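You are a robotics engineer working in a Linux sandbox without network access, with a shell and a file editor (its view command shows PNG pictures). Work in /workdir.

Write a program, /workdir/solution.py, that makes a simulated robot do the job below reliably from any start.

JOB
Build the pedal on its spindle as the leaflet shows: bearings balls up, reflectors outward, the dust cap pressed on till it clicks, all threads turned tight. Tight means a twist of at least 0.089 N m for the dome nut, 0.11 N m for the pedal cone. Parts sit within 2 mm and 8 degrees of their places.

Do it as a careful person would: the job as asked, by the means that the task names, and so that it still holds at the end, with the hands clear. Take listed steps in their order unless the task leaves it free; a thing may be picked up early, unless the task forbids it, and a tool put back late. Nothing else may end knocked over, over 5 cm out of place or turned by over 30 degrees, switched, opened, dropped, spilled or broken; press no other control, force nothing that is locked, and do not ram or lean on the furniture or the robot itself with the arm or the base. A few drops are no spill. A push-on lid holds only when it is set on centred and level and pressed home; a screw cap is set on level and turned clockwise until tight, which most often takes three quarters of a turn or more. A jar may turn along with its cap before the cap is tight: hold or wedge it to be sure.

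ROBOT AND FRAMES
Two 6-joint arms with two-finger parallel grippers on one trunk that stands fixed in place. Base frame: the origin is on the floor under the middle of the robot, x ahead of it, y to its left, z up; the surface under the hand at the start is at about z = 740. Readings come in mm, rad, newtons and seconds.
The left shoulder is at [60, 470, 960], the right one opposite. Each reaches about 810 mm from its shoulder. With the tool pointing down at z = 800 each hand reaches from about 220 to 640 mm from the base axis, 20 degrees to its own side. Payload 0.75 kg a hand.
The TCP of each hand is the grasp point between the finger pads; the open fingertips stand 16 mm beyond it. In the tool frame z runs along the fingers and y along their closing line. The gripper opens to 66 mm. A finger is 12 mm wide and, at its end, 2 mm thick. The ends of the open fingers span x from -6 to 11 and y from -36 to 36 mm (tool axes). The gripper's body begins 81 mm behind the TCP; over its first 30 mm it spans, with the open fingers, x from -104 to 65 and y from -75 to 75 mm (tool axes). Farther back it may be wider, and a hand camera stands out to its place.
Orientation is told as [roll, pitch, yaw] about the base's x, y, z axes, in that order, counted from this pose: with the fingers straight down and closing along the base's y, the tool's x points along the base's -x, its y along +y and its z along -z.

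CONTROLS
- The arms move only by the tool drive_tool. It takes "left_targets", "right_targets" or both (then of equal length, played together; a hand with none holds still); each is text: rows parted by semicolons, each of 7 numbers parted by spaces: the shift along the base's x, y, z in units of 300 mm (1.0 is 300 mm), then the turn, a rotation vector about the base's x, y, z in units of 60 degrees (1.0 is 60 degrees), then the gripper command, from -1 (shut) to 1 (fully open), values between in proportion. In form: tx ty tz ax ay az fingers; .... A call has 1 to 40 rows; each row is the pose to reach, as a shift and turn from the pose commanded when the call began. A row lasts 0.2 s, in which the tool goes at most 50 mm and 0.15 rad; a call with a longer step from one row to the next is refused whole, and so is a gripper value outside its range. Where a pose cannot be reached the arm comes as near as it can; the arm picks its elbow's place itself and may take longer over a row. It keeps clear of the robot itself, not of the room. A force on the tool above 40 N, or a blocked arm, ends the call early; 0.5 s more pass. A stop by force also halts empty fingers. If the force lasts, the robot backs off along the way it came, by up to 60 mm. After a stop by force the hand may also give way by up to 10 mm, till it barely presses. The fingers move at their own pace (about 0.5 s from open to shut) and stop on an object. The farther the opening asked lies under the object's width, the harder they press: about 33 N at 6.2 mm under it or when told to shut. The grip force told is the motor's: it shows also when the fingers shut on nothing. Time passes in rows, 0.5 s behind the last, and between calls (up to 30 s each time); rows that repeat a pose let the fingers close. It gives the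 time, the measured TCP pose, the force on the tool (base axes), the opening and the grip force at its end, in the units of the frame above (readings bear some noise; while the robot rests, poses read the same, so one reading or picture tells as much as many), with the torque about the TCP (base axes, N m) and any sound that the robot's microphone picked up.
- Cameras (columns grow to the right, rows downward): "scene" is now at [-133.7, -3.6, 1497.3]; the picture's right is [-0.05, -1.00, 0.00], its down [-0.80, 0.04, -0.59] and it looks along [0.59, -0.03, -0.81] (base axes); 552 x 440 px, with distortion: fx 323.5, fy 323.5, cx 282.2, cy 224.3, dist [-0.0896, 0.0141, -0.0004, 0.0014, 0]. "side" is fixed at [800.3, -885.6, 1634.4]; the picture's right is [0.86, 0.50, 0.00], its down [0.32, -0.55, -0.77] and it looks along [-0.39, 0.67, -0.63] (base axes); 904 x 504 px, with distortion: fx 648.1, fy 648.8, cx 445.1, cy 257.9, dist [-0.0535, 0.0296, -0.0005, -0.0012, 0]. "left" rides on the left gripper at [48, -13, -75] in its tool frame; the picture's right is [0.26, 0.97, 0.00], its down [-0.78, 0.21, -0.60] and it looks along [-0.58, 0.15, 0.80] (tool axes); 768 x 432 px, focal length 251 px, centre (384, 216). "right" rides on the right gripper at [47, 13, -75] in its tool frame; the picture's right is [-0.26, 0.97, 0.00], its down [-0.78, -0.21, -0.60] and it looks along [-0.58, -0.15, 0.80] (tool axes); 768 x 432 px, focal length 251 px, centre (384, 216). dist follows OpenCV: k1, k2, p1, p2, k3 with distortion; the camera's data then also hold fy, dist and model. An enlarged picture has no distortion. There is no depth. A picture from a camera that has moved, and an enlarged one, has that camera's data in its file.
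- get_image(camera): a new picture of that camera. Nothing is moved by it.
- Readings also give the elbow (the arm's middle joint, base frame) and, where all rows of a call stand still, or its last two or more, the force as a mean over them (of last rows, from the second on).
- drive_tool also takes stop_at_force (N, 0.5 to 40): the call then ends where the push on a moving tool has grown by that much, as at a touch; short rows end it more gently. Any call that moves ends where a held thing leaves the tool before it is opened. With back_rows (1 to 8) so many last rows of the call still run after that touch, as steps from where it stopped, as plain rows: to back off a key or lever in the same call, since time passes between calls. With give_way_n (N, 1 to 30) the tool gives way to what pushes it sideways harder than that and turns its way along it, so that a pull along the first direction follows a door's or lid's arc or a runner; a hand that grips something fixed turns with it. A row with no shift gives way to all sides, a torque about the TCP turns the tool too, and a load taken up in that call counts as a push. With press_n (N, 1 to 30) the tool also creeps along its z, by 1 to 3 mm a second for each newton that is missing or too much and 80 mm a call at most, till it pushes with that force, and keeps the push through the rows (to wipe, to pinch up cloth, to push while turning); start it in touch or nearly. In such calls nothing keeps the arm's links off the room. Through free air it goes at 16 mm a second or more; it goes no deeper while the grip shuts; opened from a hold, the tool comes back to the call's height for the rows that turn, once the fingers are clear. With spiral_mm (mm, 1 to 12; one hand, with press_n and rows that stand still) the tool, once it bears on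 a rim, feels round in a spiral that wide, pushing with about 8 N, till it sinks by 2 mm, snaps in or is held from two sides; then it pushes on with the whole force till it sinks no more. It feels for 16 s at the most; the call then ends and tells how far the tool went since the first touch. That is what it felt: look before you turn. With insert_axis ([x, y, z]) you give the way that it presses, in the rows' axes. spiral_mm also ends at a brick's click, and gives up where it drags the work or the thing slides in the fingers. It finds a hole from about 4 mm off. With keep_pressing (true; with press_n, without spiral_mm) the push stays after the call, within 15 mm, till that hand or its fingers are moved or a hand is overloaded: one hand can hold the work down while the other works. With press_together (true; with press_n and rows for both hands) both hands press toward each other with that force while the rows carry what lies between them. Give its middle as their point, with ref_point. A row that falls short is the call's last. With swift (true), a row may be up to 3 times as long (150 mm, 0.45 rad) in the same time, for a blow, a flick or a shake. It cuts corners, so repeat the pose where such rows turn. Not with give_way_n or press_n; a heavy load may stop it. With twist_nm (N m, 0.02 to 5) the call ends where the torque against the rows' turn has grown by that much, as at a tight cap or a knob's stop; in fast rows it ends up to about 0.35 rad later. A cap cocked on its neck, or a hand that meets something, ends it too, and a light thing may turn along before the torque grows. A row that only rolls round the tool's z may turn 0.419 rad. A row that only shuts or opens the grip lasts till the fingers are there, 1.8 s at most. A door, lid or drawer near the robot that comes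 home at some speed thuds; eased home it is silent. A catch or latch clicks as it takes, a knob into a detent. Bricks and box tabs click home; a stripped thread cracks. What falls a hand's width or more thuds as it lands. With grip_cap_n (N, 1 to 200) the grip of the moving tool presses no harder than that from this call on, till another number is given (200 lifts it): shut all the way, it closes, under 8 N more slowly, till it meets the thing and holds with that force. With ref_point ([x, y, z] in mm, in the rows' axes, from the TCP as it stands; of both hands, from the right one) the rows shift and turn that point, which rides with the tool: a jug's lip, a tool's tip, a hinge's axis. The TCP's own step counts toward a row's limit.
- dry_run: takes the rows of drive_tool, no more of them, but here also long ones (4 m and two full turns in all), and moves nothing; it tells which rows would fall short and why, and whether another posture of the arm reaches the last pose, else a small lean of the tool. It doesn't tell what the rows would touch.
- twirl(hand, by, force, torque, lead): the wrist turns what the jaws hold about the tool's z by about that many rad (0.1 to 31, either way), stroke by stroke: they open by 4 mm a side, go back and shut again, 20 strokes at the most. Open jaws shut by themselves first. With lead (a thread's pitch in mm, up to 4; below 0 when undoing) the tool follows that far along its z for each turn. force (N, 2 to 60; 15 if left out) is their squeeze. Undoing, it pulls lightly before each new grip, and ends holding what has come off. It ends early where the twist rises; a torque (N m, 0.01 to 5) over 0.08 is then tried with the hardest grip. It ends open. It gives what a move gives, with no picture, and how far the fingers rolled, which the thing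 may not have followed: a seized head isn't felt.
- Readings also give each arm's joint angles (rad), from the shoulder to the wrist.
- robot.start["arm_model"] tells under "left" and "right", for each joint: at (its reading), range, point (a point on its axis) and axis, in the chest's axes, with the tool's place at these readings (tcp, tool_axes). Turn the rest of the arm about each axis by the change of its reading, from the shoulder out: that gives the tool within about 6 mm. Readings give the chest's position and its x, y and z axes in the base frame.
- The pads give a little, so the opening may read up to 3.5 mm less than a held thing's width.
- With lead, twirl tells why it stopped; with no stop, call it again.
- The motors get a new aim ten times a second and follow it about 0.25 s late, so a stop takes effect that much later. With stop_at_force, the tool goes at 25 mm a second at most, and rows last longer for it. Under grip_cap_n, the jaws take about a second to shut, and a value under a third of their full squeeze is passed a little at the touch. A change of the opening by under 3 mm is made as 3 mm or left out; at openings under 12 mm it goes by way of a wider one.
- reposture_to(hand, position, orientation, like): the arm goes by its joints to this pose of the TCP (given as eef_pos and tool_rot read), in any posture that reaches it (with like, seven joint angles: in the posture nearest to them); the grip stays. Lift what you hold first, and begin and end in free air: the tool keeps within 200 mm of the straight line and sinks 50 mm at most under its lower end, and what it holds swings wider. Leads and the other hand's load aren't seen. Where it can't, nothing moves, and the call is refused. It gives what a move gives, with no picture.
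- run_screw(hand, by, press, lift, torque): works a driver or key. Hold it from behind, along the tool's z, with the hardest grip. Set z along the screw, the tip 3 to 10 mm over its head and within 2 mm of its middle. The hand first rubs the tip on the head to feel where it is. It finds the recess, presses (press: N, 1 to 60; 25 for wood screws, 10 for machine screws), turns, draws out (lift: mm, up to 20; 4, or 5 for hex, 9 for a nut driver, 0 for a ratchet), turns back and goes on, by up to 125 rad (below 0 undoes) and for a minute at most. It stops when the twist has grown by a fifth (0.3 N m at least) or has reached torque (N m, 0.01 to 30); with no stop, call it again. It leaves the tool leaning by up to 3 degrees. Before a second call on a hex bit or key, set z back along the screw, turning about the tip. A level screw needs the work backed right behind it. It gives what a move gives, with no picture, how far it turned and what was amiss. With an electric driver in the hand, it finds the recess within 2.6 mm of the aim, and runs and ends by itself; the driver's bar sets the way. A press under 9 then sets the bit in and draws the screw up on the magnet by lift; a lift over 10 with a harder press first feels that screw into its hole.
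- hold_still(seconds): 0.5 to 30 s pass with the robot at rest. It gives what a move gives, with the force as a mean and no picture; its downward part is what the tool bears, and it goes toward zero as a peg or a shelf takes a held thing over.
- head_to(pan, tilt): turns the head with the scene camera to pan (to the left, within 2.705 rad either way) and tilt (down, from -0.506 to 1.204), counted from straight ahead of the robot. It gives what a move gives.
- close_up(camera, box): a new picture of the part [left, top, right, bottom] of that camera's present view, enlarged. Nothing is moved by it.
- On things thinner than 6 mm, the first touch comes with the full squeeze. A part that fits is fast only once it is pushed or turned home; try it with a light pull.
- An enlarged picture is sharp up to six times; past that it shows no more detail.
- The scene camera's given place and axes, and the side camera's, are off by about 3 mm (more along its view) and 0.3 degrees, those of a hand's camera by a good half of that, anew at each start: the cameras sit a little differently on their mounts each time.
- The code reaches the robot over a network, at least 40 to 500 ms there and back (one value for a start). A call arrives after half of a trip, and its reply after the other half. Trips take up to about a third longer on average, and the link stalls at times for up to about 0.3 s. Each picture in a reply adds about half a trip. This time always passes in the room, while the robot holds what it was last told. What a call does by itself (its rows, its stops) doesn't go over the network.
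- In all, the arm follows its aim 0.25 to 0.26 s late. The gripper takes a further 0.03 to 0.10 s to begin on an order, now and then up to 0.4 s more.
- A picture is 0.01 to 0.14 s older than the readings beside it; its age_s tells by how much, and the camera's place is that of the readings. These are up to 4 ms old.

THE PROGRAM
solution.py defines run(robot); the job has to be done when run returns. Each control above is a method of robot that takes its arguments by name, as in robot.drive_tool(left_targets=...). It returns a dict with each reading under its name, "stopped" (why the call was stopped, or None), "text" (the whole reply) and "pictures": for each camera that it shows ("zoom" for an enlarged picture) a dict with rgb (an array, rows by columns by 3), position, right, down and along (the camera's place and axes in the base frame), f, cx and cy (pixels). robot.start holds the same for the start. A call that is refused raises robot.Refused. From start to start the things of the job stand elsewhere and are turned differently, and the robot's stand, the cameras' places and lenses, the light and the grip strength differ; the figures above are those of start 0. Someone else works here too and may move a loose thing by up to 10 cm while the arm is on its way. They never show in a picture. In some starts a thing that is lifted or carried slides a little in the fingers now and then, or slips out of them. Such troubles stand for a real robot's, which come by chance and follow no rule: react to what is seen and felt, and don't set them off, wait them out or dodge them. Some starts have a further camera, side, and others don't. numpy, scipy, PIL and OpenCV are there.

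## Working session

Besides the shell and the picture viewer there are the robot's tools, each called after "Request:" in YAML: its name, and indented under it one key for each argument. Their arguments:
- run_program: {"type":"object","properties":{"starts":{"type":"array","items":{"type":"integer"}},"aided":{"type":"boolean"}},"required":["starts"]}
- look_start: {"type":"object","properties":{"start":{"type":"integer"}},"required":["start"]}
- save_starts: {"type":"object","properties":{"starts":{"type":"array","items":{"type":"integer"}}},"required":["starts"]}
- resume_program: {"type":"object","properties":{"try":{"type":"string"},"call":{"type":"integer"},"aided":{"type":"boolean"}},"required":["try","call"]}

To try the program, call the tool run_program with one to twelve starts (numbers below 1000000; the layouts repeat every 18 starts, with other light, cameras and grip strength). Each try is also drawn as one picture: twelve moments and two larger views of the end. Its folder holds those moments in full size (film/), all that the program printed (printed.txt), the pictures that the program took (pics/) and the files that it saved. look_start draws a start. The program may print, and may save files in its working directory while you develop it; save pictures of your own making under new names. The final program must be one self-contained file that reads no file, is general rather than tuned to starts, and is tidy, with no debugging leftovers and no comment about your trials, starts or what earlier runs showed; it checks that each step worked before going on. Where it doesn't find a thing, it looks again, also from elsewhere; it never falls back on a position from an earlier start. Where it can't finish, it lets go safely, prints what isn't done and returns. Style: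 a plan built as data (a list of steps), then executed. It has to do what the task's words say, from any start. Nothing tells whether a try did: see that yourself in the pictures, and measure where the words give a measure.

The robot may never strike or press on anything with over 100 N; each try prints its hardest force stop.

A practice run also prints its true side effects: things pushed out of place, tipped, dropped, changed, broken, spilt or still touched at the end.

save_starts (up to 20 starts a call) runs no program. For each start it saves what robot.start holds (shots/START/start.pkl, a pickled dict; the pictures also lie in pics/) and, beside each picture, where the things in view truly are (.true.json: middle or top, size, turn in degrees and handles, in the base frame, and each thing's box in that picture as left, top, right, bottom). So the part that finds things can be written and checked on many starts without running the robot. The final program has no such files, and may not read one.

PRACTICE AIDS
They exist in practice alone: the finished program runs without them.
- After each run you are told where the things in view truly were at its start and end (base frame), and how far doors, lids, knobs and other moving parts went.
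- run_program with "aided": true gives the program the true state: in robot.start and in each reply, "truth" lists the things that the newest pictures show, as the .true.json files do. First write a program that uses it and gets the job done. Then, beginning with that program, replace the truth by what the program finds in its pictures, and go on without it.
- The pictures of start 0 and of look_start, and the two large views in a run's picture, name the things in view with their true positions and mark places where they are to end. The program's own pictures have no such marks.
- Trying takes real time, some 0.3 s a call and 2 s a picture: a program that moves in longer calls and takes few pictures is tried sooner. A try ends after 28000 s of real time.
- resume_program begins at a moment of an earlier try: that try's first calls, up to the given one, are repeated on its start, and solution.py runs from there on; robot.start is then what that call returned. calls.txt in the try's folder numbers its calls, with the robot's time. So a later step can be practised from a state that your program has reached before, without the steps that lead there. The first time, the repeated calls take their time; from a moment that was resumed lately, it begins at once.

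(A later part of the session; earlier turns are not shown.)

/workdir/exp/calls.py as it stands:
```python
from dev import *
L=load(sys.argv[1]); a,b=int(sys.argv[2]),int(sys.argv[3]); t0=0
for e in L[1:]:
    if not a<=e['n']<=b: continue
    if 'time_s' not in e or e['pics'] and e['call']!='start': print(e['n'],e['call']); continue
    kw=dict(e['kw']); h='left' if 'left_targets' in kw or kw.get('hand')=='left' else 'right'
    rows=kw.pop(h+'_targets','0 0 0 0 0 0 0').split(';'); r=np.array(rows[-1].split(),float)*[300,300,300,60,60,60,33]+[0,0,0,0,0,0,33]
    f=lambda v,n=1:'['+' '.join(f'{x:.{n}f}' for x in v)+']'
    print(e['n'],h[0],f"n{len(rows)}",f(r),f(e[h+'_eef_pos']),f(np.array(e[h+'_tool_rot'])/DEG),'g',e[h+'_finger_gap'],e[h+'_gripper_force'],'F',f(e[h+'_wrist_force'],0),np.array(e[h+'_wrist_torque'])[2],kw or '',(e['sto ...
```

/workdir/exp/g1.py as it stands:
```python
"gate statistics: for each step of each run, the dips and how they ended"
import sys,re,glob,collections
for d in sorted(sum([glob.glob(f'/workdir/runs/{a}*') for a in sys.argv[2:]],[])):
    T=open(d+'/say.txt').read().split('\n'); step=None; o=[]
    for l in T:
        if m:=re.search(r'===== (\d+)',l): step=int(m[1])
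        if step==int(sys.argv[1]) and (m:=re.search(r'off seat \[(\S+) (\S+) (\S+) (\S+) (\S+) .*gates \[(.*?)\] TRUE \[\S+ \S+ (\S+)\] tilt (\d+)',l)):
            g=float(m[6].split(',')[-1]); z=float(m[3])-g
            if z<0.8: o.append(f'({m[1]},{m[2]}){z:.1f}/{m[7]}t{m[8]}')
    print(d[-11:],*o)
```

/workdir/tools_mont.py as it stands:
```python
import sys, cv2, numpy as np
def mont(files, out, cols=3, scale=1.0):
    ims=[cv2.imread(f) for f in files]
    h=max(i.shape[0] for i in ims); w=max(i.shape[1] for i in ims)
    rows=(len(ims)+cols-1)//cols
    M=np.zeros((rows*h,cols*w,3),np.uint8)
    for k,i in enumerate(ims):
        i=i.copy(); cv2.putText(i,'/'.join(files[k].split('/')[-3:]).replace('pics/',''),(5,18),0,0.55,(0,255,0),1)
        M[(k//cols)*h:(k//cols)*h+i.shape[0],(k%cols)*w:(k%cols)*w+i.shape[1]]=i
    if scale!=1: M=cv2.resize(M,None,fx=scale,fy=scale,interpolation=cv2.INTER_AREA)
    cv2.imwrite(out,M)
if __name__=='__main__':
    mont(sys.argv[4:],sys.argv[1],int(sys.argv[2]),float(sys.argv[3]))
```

```bash
cd /workdir && python tools_mont.py v/m.png 2 0.8 runs/041_start68/ov/0821_h.jpg runs/041_start68/ov/0825_h.jpg runs/041_start68/ov/0838_r.jpg runs/041_start68/ov/0821_r.jpg; cd exp; python calls.py 041_start68 819 824 | cut -c1-160; for s in 11 12; do python g1.py $s 041 039; done
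```

```text
819 r n1 [-0.5 -0.7 -0.1 -0.3 0.1 0.8 6.9] [334.4 -47.2 876.7] [-2.3 -0.9 57.6] g 15.1 23.1 F [4 5 -1] -0.05  
820 get_image
821 close_up
822 r n4 [-1.5 -2.3 -19.3 -1.8 1.1 -0.5 6.9] [334.9 -46.5 875.0] [-2.2 -1.0 57.8] g 15.1 23.6 F [0 1 7] -0.02  
823 r n4 [0.4 0.6 -2.5 0.0 0.1 0.2 6.9] [334.9 -47.2 872.1] [-2.1 -0.7 57.8] g 15.1 22.4 F [-3 -4 7] -0.02  
824 get_image
/039_start1 (-0.1,-0.4)-4.9/119t2
039_start11 (-0.6,-0.1)-5.3/119t1
039_start13
/039_start2
/039_start3 (-0.7,1.5)-0.5/123t5 (-1.0,-1.0)-5.3/118t2
/039_start4 (-0.3,-0.3)-5.0/119t1
/039_start5 (-0.7,-0.3)-4.4/120t1
/039_start7 (-0.3,-0.2)-5.0/119t2
041_start54 (-0.3,-0.2)-4.2/120t1
041_start56 (0.3,-0.9)-5.5/118t2
041_start60 (0.2,-0.3)-5.6/118t2
041_start62 (-0.1,-0.1)-3.2/121t1
041_start63 (0.3,-0.2)-4.5/119t1
041_start64 (-0.0,0.5)-5.8/118t3
041_start66
041_start67 (-0.1,-0.2)-4.1/120t2
041_start68 (-0.1,0.1)-4.1/120t1
041_start69
041_start70 (0.5,-0.3)-3.1/121t5
041_start71 (-1.0,-0.1)-4.2/119t2
/039_start1 (-0.4,-0.6)-4.6/120t1
039_start11 (-0.4,-0.1)-4.9/119t2
039_start13
/039_start2
/039_start3 (0.0,-0.4)-6.2/118t1
/039_start4 (-0.7,-0.4)-4.5/120t2
/039_start5 (0.3,0.8)-5.1/119t2
/039_start7 (0.1,-0.4)-6.0/118t1
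041_start54 (-0.5,0.5)-5.7/118t0
041_start56 (0.3,-0.7)-6.4/117t2
041_start60 (-0.8,-0.3)-6.2/118t1
041_start62 (0.3,0.5)-4.1/120t1
041_start63 (-0.6,-1.2)-3.4/119t0
041_start64 (0.2,-0.2)-4.2/119t1
041_start66
041_start67 (-0.4,-0.3)-3.3/121t1
041_start68
041_start69
041_start70 (0.2,-0.4)-4.5/120t2
041_start71 (-0.7,-0.8)-5.1/118t1
```

View /workdir/v/m.png

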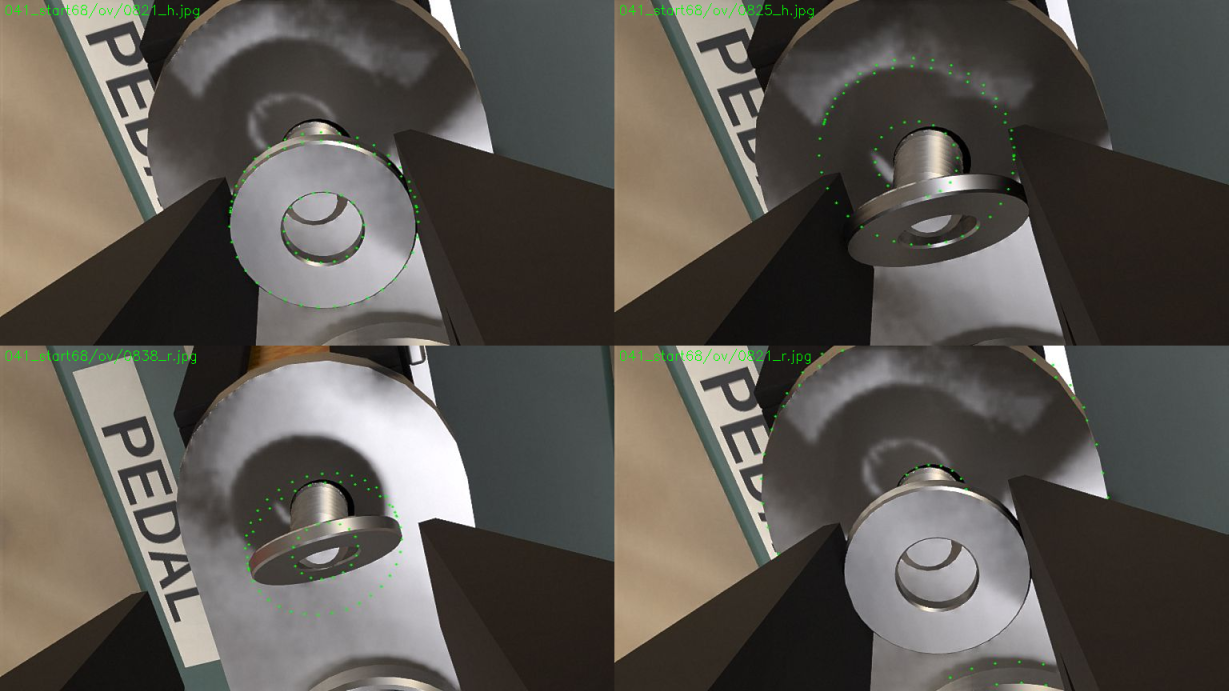

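```bash
cd /workdir && awk '/===== 9 /,/===== 10 /' runs/041_start69/say.txt | grep -vE 'bands|look|settle|PRINT' | cut -c1-150 | sed -n '1,100p'
```

```text
[662] ===== 9 fit the second reflector real 1024 cpu 110
[662] PLAN reflector: right w12.7 pitch5 pick lean5 az93 put lean5 az90 at [260 50 740] final=False cost 2.5 cpu 1.2
[664]   travel [440 -176 880] miss [-2 0 -2 -0 0 -0] cpu 0.0
[665]   inhand mount 0.94 [-0.4 -0.0 -0.0 -0.1 0.0 0.1] at [46.9 12.0 -74.6]
[667]   refit reflector 0.79 [-0.9 0.1 0.4 -0.2 -0.0 3.5]
[668]   glide [1.2 1.1 -0.7 -0.1 -0.2 0.3] F [3 1 5] 20.9
[670]   refit reflector 0.77 [-0.1 -0.4 0.2 -0.2 0.0 -0.5]
[672]   glide [1.3 2.0 0.4 0.1 0.1 0.2] F [3 1 5] 20.9
[674]   refit reflector 0.79 [0.2 -0.3 0.1 -0.0 0.1 -0.2]
[677]   fingers 9.2 -> 12.5 8.6N [0.6 -0.4 0.9 0.1 -0.1 -0.0]
[678]   glide [-0.6 0.6 -0.4 0.3 0.1 -0.0] F [0 -0 -8] 12.2
[679]   inhand reflector 0.81 [-1.2 1.0 0.3 -0.7 -1.8 0.2] at [7.7 1.0 66.9]
[680]   travel [260 54 832] miss [-0 -1 -1 0 -0 -0] cpu 0.0
[682]   inhand reflector 0.86 [0.1 -0.0 -0.1 -0.1 0.3 -0.2] at [7.8 1.0 66.8]
[685]   glide [1.1 0.1 1.2 0.5 -0.2 -0.1] F [-1 -3 6] 12.2
[688]   fingers 20.7 -> 20.3 0.0N [-0.1 0.1 -0.1 0.0 0.0 0.0]
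[689]   glide [0.6 0.8 1.4 0.0 -0.3 -0.2] F [0 -0 -8] 20.3
[691]   refit reflector 0.71 [0.2 -1.9 -0.5 0.7 -0.2 -0.2]
[691]   PUT [259 50 739] tilt 1 TRUE [-88 -96 30] tilt 2 yaw 108
[691] PLAN reflector: left w12.7 pitch0 pick lean-1 az-90 put lean-0 az-18 at [387 133 791] final=True cost 0.1 cpu 0.0
[692]   travel [300 -480 1010] miss [1 -0 1 0 0 -0] cpu 0.0
[695]   travel [259 45 870] miss [-1 -1 -1 -0 -0 -0] cpu 0.0
[697]   refit reflector 0.90 [1.3 0.4 0.2 0.5 -0.1 0.7]
[698]   glide [-0.2 -0.5 2.3 -0.1 0.1 0.2] F [2 -4 4] 20.3
[700]   refit reflector 0.85 [-0.2 0.1 0.7 0.2 0.1 0.1]
[701]   glide [-0.2 -1.6 0.8 0.1 -0.1 -0.1] F [1 -4 5] 20.3
[703]   refit reflector 0.86 [-0.1 0.7 0.1 -0.1 -0.0 -0.1]
[707]   fingers 9.2 -> 12.2 11.7N [1.6 -2.8 2.7 -0.4 -0.2 -0.2]
[708]   glide [-0.8 1.9 -1.7 0.2 0.1 -0.1] F [1 -0 -8] 12.2
[709]   inhand reflector 0.86 [-1.0 -1.6 -0.1 1.5 -0.0 0.1] at [6.6 -1.6 68.8]
[710]   travel [393 132 942] miss [1 2 1 0 -0 0] cpu 0.1
[712]   inhand reflector 0.88 [-0.1 0.1 0.1 -0.1 -0.2 0.1] at [6.6 -1.5 68.9]
[712]   refit tread block 0.70 [-1.0 -0.4 0.0 -0.2 -0.1 -1.5]
[712]   >> off seat [1.3 -0.7 80.1 0.0 0.2 1.2] gates [60.0] TRUE [39 -15 161] tilt 0 yaw 179
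[713]   glide [0.3 -0.8 1.4 -0.2 -0.1 -0.3] F [2 -2 5] 12.2
[724]   inhand reflector 0.86 [0.1 0.1 -0.1 -0.1 0.0 -0.0] at [6.6 -1.5 68.8]
[724]   refit tread block 0.75 [-1.0 -0.1 0.0 0.0 -0.2 -1.2]
[724]   >> off seat [1.0 -0.8 62.5 -0.5 -0.4 -0.4] gates [60.0] TRUE [38 -14 144] tilt 1 yaw 178
[727]   inhand reflector 0.88 [0.1 0.0 -0.2 0.0 -0.0 0.0] at [6.7 -1.5 68.7]
[727]   refit tread block 0.76 [-1.1 -0.1 0.0 0.1 -0.2 -1.1]
[727]   >> off seat [0.6 -0.5 62.6 -0.4 -0.4 -0.0] gates [60.0] TRUE [38 -14 144] tilt 1 yaw 178
[731]   inhand reflector 0.85 [-3.6 0.0 -0.4 0.0 -3.6 0.1] at [3.0 -1.5 68.5]
[731]   refit tread block 0.80 [-0.5 -0.4 -0.0 0.1 -0.0 -1.3]
[731]   >> off seat [2.0 -0.2 58.8 -1.2 -3.4 0.1] gates [60.0] TRUE [38 -14 140] tilt 3 yaw 178
[732]   glide [0.3 -0.2 -1.1 -0.2 -0.2 -0.1] F [0 1 -8] 12.2
[746]   inhand reflector 0.86 [-0.2 -0.0 -0.2 0.0 -0.3 0.1] at [2.8 -1.5 68.3]
[746]   refit tread block 0.76 [-0.9 -0.1 0.0 0.0 -0.2 -1.1]
[746]   >> off seat [1.0 -0.6 62.9 -0.6 -0.1 -0.1] gates [60.0] TRUE [39 -14 144] tilt 1 yaw 178
[753]   inhand reflector 0.85 [0.0 0.1 -0.1 -0.1 -0.0 0.0] at [2.8 -1.4 68.4]
[753]   refit tread block 0.77 [-0.9 -0.1 0.0 0.0 -0.2 -1.1]
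[753]   >> off seat [0.5 -0.7 63.6 -0.5 -0.1 -0.1] gates [60.0] TRUE [38 -14 145] tilt 1 yaw 178
[757]   inhand reflector 0.84 [-1.0 0.2 -0.4 -0.2 -1.0 -0.1] at [1.8 -1.3 68.1]
[757]   refit tread block 0.78 [-0.7 -0.5 -0.0 0.1 -0.0 -1.3]
[757]   >> off seat [0.2 0.2 59.0 -0.0 -0.6 0.2] gates [60.0] TRUE [38 -14 140] tilt 0 yaw 178
[758]   glide [-0.9 0.5 -3.5 0.3 0.3 -0.1] F [1 -2 -7] 12.2
[759]   glide [1.2 -1.1 1.1 0.2 -0.3 -0.2] F [0 -1 4] 12.2
[770]   inhand reflector 0.84 [-0.2 0.1 -0.2 -0.1 -0.2 0.0] at [1.6 -1.2 67.8]
[770]   refit tread block 0.77 [-0.9 -0.2 0.0 0.0 -0.2 -1.1]
[770]   >> off seat [1.0 -0.6 65.0 -0.2 -0.1 -0.1] gates [60.0] TRUE [39 -14 146] tilt 0 yaw 178
[778]   inhand reflector 0.83 [0.0 0.1 -0.2 -0.2 -0.0 -0.0] at [1.6 -1.1 67.8]
[778]   refit tread block 0.83 [-0.9 -0.1 0.0 0.0 -0.2 -1.1]
[778]   >> off seat [0.3 0.2 62.8 -0.4 -0.2 -0.1] gates [60.0] TRUE [38 -13 144] tilt 0 yaw 178
[782]   inhand reflector 0.81 [-2.2 0.2 -0.6 -0.2 -2.2 -0.1] at [-0.6 -1.0 67.4]
[782]   refit tread block 0.78 [-0.7 -0.3 -0.0 0.1 -0.1 -1.2]
[782]   >> off seat [2.0 -0.2 58.9 -0.7 -2.2 0.0] gates [60.0] TRUE [39 -14 140] tilt 2 yaw 178
[783]   glide [-0.6 0.9 -2.7 0.3 0.3 0.1] F [-0 0 -9] 12.2
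[784]   glide [-0.4 -0.0 -1.8 0.3 0.1 -0.1] F [-14 12 -4] 12.2
[791]   inhand reflector 0.84 [-0.3 0.1 -0.2 -0.1 -0.4 0.0] at [-0.9 -0.9 67.2]
[791]   refit tread block 0.75 [-1.0 -0.5 0.0 -0.2 -0.1 -1.4]
[791]   >> off seat [1.0 -1.0 63.9 0.0 -0.5 0.3] gates [60.0] TRUE [39 -15 145] tilt 0 yaw 178
[799]   inhand reflector 0.84 [0.0 0.1 -0.2 -0.1 -0.1 0.0] at [-0.9 -0.9 67.1]
[799]   refit tread block 0.82 [-1.0 -0.5 0.0 -0.2 -0.0 -1.3]
[799]   >> off seat [-0.0 -1.0 62.6 0.2 -0.3 0.1] gates [60.0] TRUE [38 -15 144] tilt 0 yaw 178
[803]   inhand reflector 0.84 [-0.3 0.2 -0.5 -0.2 -0.4 -0.1] at [-1.2 -0.7 66.9]
[803]   refit tread block 0.76 [-0.8 -0.6 -0.0 -0.0 -0.0 -1.3]
[803]   >> off seat [1.6 -2.2 58.7 0.2 -0.6 0.3] gates [60.0] TRUE [39 -17 140] tilt 0 yaw 178
[804]   glide [-1.8 1.0 -1.9 -0.0 0.2 -0.1] F [4 -4 -5] 12.2
[805]   glide [-1.8 1.0 -0.5 0.1 0.3 -0.3] F [15 -14 -1] 12.2
[817]   inhand reflector 0.85 [0.1 -0.0 -0.1 0.1 0.0 -0.0] at [-1.2 -0.8 66.8]
[817]   refit tread block 0.74 [-0.8 -0.2 0.0 0.1 -0.2 -1.1]
[817]   >> off seat [1.4 -0.9 63.9 -0.2 -0.0 -0.2] gates [60.0] TRUE [39 -15 145] tilt 0 yaw 178
[829]   inhand reflector 0.82 [0.1 0.1 -0.2 -0.1 -0.0 0.0] at [-1.2 -0.6 66.7]
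[829]   refit tread block 0.80 [-0.8 -0.2 0.0 0.1 -0.1 -1.1]
[829]   >> off seat [0.7 -0.1 62.2 -0.1 0.2 -0.2] gates [60.0] TRUE [39 -14 144] tilt 0 yaw 178
[833]   inhand reflector 0.83 [-0.3 0.1 -0.5 -0.0 -0.4 0.0] at [-1.5 -0.6 66.4]
[833]   refit tread block 0.76 [-0.6 -0.5 -0.0 0.1 -0.1 -1.2]
[833]   >> off seat [2.1 -0.4 58.6 -0.1 -0.2 -0.0] gates [60.0] TRUE [40 -15 140] tilt 0 yaw 178
[834]   glide [-0.7 0.3 0.5 0.1 0.4 -0.0] F [2 -2 -6] 12.2
[850]   inhand reflector 0.83 [0.1 0.2 -0.1 -0.3 0.0 -0.1] at [-1.5 -0.4 66.3]
[850]   refit tread block 0.79 [-0.8 -0.4 0.0 0.1 -0.1 -1.2]
[850]   >> off seat [0.8 -0.2 63.9 0.6 -0.2 -0.2] gates [60.0] TRUE [39 -14 145] tilt 1 yaw 178
[857]   inhand reflector 0.83 [0.1 0.0 -0.2 -0.1 -0.0 0.1] at [-1.4 -0.4 66.1]
[857]   refit tread block 0.81 [-0.8 -0.3 0.0 0.1 -0.1 -1.1]
[857]   >> off seat [-0.4 -0.1 62.8 0.1 -0.3 -0.2] gates [60.0] TRUE [38 -14 144] tilt 0 yaw 178
[861]   inhand reflector 0.82 [-1.0 -0.2 -0.4 0.2 -1.1 0.1] at [-2.5 -0.6 65.9]
[861]   refit tread block 0.80 [-0.7 -0.4 -0.0 0.1 -0.1 -1.2]
[861]   >> off seat [0.9 -1.0 58.9 -0.4 -1.1 -0.1] gates [60.0] TRUE [38 -15 140] tilt 1 yaw 178
[862]   glide [-0.5 0.7 -2.1 0.3 0.3 0.0] F [0 -1 -6] 12.2
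[863]   glide [-1.0 1.7 0.0 0.2 0.2 0.2] F [-13 12 -2] 12.2
[866]   inhand reflector 0.83 [-0.3 -0.0 -0.1 0.0 -0.3 -0.0] at [-2.8 -0.6 65.8]
```

```bash
cd /workdir && awk '/===== 9 /,/===== 10 /' runs/041_start69/say.txt | grep -vE 'bands|look|settle|PRINT|inhand|refit tread|glide' | cut -c1-150 | awk -F'[][]' '$2>=866' | head -50; python tools_mont.py v/m.png 2 0.8 runs/041_start69/ov/0778_h.jpg runs/041_start69/ov/0778_r.jpg runs/041_start69/ov/0757_h.jpg runs/041_start69/ov/0757_r.jpg; cd exp; for s in 8 9; do python g1.py $s 041 039; done
```

```text
[866]   >> off seat [1.2 -0.6 63.4 -0.1 -0.2 -0.1] gates [60.0] TRUE [39 -15 145] tilt 0 yaw 178
[870]   >> off seat [2.0 -1.1 58.4 -0.2 -0.7 -0.0] gates [60.0] TRUE [40 -15 140] tilt 1 yaw 178
[879]   >> off seat [1.9 -1.7 63.2 -0.7 -1.3 0.1] gates [60.0] TRUE [39 -15 145] tilt 1 yaw 178
[889]   >> off seat [0.8 -1.2 62.6 -0.2 -0.4 0.2] gates [60.0] TRUE [39 -15 144] tilt 0 yaw 178
[893]   >> off seat [1.8 -2.1 58.3 -0.4 -1.1 0.5] gates [60.0] TRUE [39 -16 140] tilt 1 yaw 178
[910]   >> off seat [3.5 -1.5 62.2 -0.4 -0.7 0.3] gates [60.0] TRUE [41 -15 144] tilt 1 yaw 178
[914]   >> off seat [0.8 0.5 62.2 0.2 -0.3 -0.0] gates [60.0] TRUE [39 -14 144] tilt 1 yaw 178
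[918]   >> off seat [1.3 -0.1 57.7 -0.2 -0.5 0.0] gates [60.0] TRUE [39 -14 140] tilt 1 yaw 178
[922]   >> off seat [4.2 -2.1 63.6 0.4 -0.0 0.5] gates [60.0] TRUE [41 -16 147] tilt 1 yaw 178
[927]   >> off seat [4.1 -2.5 65.2 -1.1 -2.7 0.4] gates [60.0] TRUE [40 -16 149] tilt 4 yaw 178
[932]   >> off seat [4.9 -2.6 65.6 -1.1 -1.9 0.2] gates [60.0] TRUE [41 -16 150] tilt 3 yaw 178
[937]   >> off seat [4.2 -3.4 61.1 -0.8 -2.8 -0.0] gates [60.0] TRUE [39 -17 148] tilt 4 yaw 177
[943]   >> off seat [1.2 0.0 49.2 -0.8 -6.8 1.5] gates [60.0] TRUE [44 -18 143] tilt 27 yaw 178
[947]   fingers 20.7 -> 20.3 0.0N [-0.2 0.3 0.5 0.0 -0.0 -0.1]
[950]   refit reflector 0.34 [0.1 -0.1 -0.1 0.9 2.4 -1.7]
[950]   refit reflector 0.34 [0.1 -0.1 -0.0 1.2 2.3 -1.9]
[950]   refit reflector 0.34 [0.1 -0.1 -0.0 1.3 2.3 -1.6]
[950]   refit reflector 0.34 [0.1 -0.1 0.1 1.1 2.4 -0.8]
[950]   refit reflector 0.36 [0.1 -0.1 -0.0 1.4 2.4 -0.8]
[950]   SEATED inf from 13 reflector 0.86 [0.0 0.0 0.0 0.0 0.0 0.0] TRUE [42 -47 29] tilt 90 yaw 176
[951]   travel [390 132 906] miss [0 0 -2 0 0 -0] cpu 0.0
[956]   fingers 3.0 -> 2.6 0.0N [-0.1 -0.1 0.3 0.0 0.1 0.0]
[959]   NOTE pushed [-1.0 -0.4 1.6 -0.0 0.2 -0.1] [6 -7 8]
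[963]   refit reflector 0.37 [0.1 -0.0 0.4 0.6 1.9 1.3]
[963]   refit reflector 0.45 [-0.0 -0.3 0.2 4.4 -0.6 2.7]
[963]   SEATED inf from 3 reflector 0.86 [0.0 0.0 0.0 0.0 0.0 0.0] TRUE [42 -47 29] tilt 90 yaw 176
[963] TROUBLE the reflector is not in its seat
[963] RECOVER 1 TRUE [42 -47 29] tilt 90 yaw 176
[964]   fingers 23.0 -> 22.6 0.0N [-0.8 0.6 -1.2 0.1 0.1 -0.0]
[965]   travel [300 480 1010] miss [1 0 -4 0 0 0] cpu 0.0
[971] TRACK [0 0 0] [0 0 0] [0 0 0] jig at [348 146] 162 [([347.0, 144.0], 162.0)] [0.17, 0.18, 0.24, 0.42, 0.6, 0.7]
[973]   travel [390 133 942] miss [1 -2 3 -0 -0 -0] cpu 0.0
[975]   refit reflector 0.41 [0.2 0.3 0.6 -4.0 2.9 -1.4]
[975]   refit reflector 0.45 [-0.1 -0.3 0.1 5.3 -1.0 0.4]
[975]   refit reflector 0.46 [-0.1 -0.3 -0.0 5.1 -1.7 0.4]
[975]   refit reflector 0.45 [-0.1 -0.3 -0.1 4.8 -2.5 0.3]
[975]   refit reflector 0.40 [-0.0 0.2 0.0 -3.5 -0.5 -1.0]
[975]   refit reflector 0.39 [-0.1 0.2 -0.1 -3.4 -1.4 -0.8]
[975]   refit reflector 0.39 [-0.1 0.2 -0.3 -3.3 -2.2 -0.8]
[975]   refit reflector 0.39 [-0.2 0.2 -0.5 -3.2 -3.1 -0.7]
[975]   refit reflector 0.38 [-0.2 0.2 -0.6 -3.1 -3.9 -0.6]
[975]   refit reflector 0.27 [-0.1 0.0 -0.3 -0.6 -2.0 -0.3]
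[975]   refit reflector 0.27 [-0.2 0.0 -0.5 -0.8 -2.7 -0.3]
[975]   refit reflector 0.29 [-0.2 0.1 -0.5 -1.8 -3.2 -0.5]
[975]   refit reflector 0.28 [-0.2 0.1 -0.7 -1.9 -4.0 -0.4]
[975]   refit reflector 0.28 [-0.3 0.1 -0.7 -2.1 -4.7 -0.9]
[975]   refit reflector 0.29 [-0.3 0.1 -0.9 -2.2 -5.5 -1.1]
[975]   refit reflector 0.05 [0.0 -0.1 0.1 0.5 0.5 0.4]
[975]   refit reflector 0.09 [0.1 -0.1 0.5 2.8 1.1 0.1]
[975]   refit reflector 0.10 [0.1 -0.1 0.6 3.1 1.7 -0.5]
/039_start1 (-0.3,-1.0)-6.1/134t0
039_start11 (-0.4,-0.8)-5.3/137t0
039_start13
/039_start2
/039_start3 (-1.3,-0.9)-6.8/134t1
/039_start4 (-2.1,0.5)-7.5/133t1 (-1.6,0.1)-5.6/135t0
/039_start5 (1.9,-0.3)-2.7/139t1 (1.6,-0.0)-7.0/133t2
/039_start7 (-0.3,-1.1)-6.2/134t1
041_start54 (-0.3,-1.4)-4.3/136t1
041_start56 (-0.5,-0.3)-5.9/135t1
041_start60 (-0.4,-0.8)-8.9/132t1
041_start62 (-0.5,-0.9)-5.1/136t1
041_start63 (-0.4,-1.0)-6.9/134t1
041_start64 (-1.0,-0.8)-5.3/135t1
041_start66
041_start67 (-0.5,-0.6)-3.5/137t1
041_start68 (-0.1,-0.1)-4.2/137t0
041_start69 (-0.7,0.9)-4.6/137t1
041_start70 (-0.4,-1.3)-4.9/135t1
041_start71 (-0.7,-0.5)-6.9/135t1
/039_start1 (-1.9,1.7)-7.0/133t7 (-1.7,-0.1)-6.9/132t8
039_start11 (-0.7,-0.4)-7.5/135t1
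039_start13
/039_start2
/039_start3 (1.7,-0.8)-4.7/136t0 (2.7,-1.3)-7.5/133t1 (2.2,-0.8)-5.9/134t1 (1.7,-0.7)-5.0/135t1 (2.1,0.9)-1.0/140t1 (2.4,-1.0)-6.1/133t1 (1.0,-0.2)0.3/140t1 (2.6,-1.2)-7.3/133t1 (2.1,-1.2)-6.7/134t1 (2.1,-1.3)-6.3/134t0 (2.9,-1.1)-8.2/133t0 (0.8,-1.0)-4.0/137t0
/039_start4 (0.2,-1.0)-4.5/135t0
/039_start5 (-0.6,0.1)-3.4/137t1
/039_start7 (0.1,1.4)-4.7/136t0
041_start54 (0.1,-0.4)-5.1/136t0
041_start56 (-0.3,-1.8)-6.8/133t3 (-0.3,-1.5)-6.3/134t2
041_start60 (-0.8,-0.8)-4.8/136t1
041_start62 (-0.7,-0.1)-6.5/135t1
041_start63 (-0.6,-0.6)-6.8/134t2
041_start64 (-0.6,-0.0)-4.8/136t1
041_start66
041_start67 (-0.6,-0.1)-7.9/133t1
041_start68 (-1.1,-0.7)-5.6/136t1
041_start69 (2.0,-0.2)-1.2/140t3 (0.2,0.2)-1.0/140t0 (2.0,-0.2)-1.1/140t2 (1.6,-2.2)-1.3/140t0 (2.1,-0.4)-1.4/140t0 (0.9,-1.0)-1.1/140t1 (2.0,-1.1)-1.6/140t1 (1.8,-2.1)-1.7/140t1 (1.3,-0.1)-2.3/140t1 (1.2,0.0)-10.8/143t27
041_start70 (-0.5,-0.2)-4.9/136t1
041_start71 (-0.1,-0.6)-4.8/136t1
```

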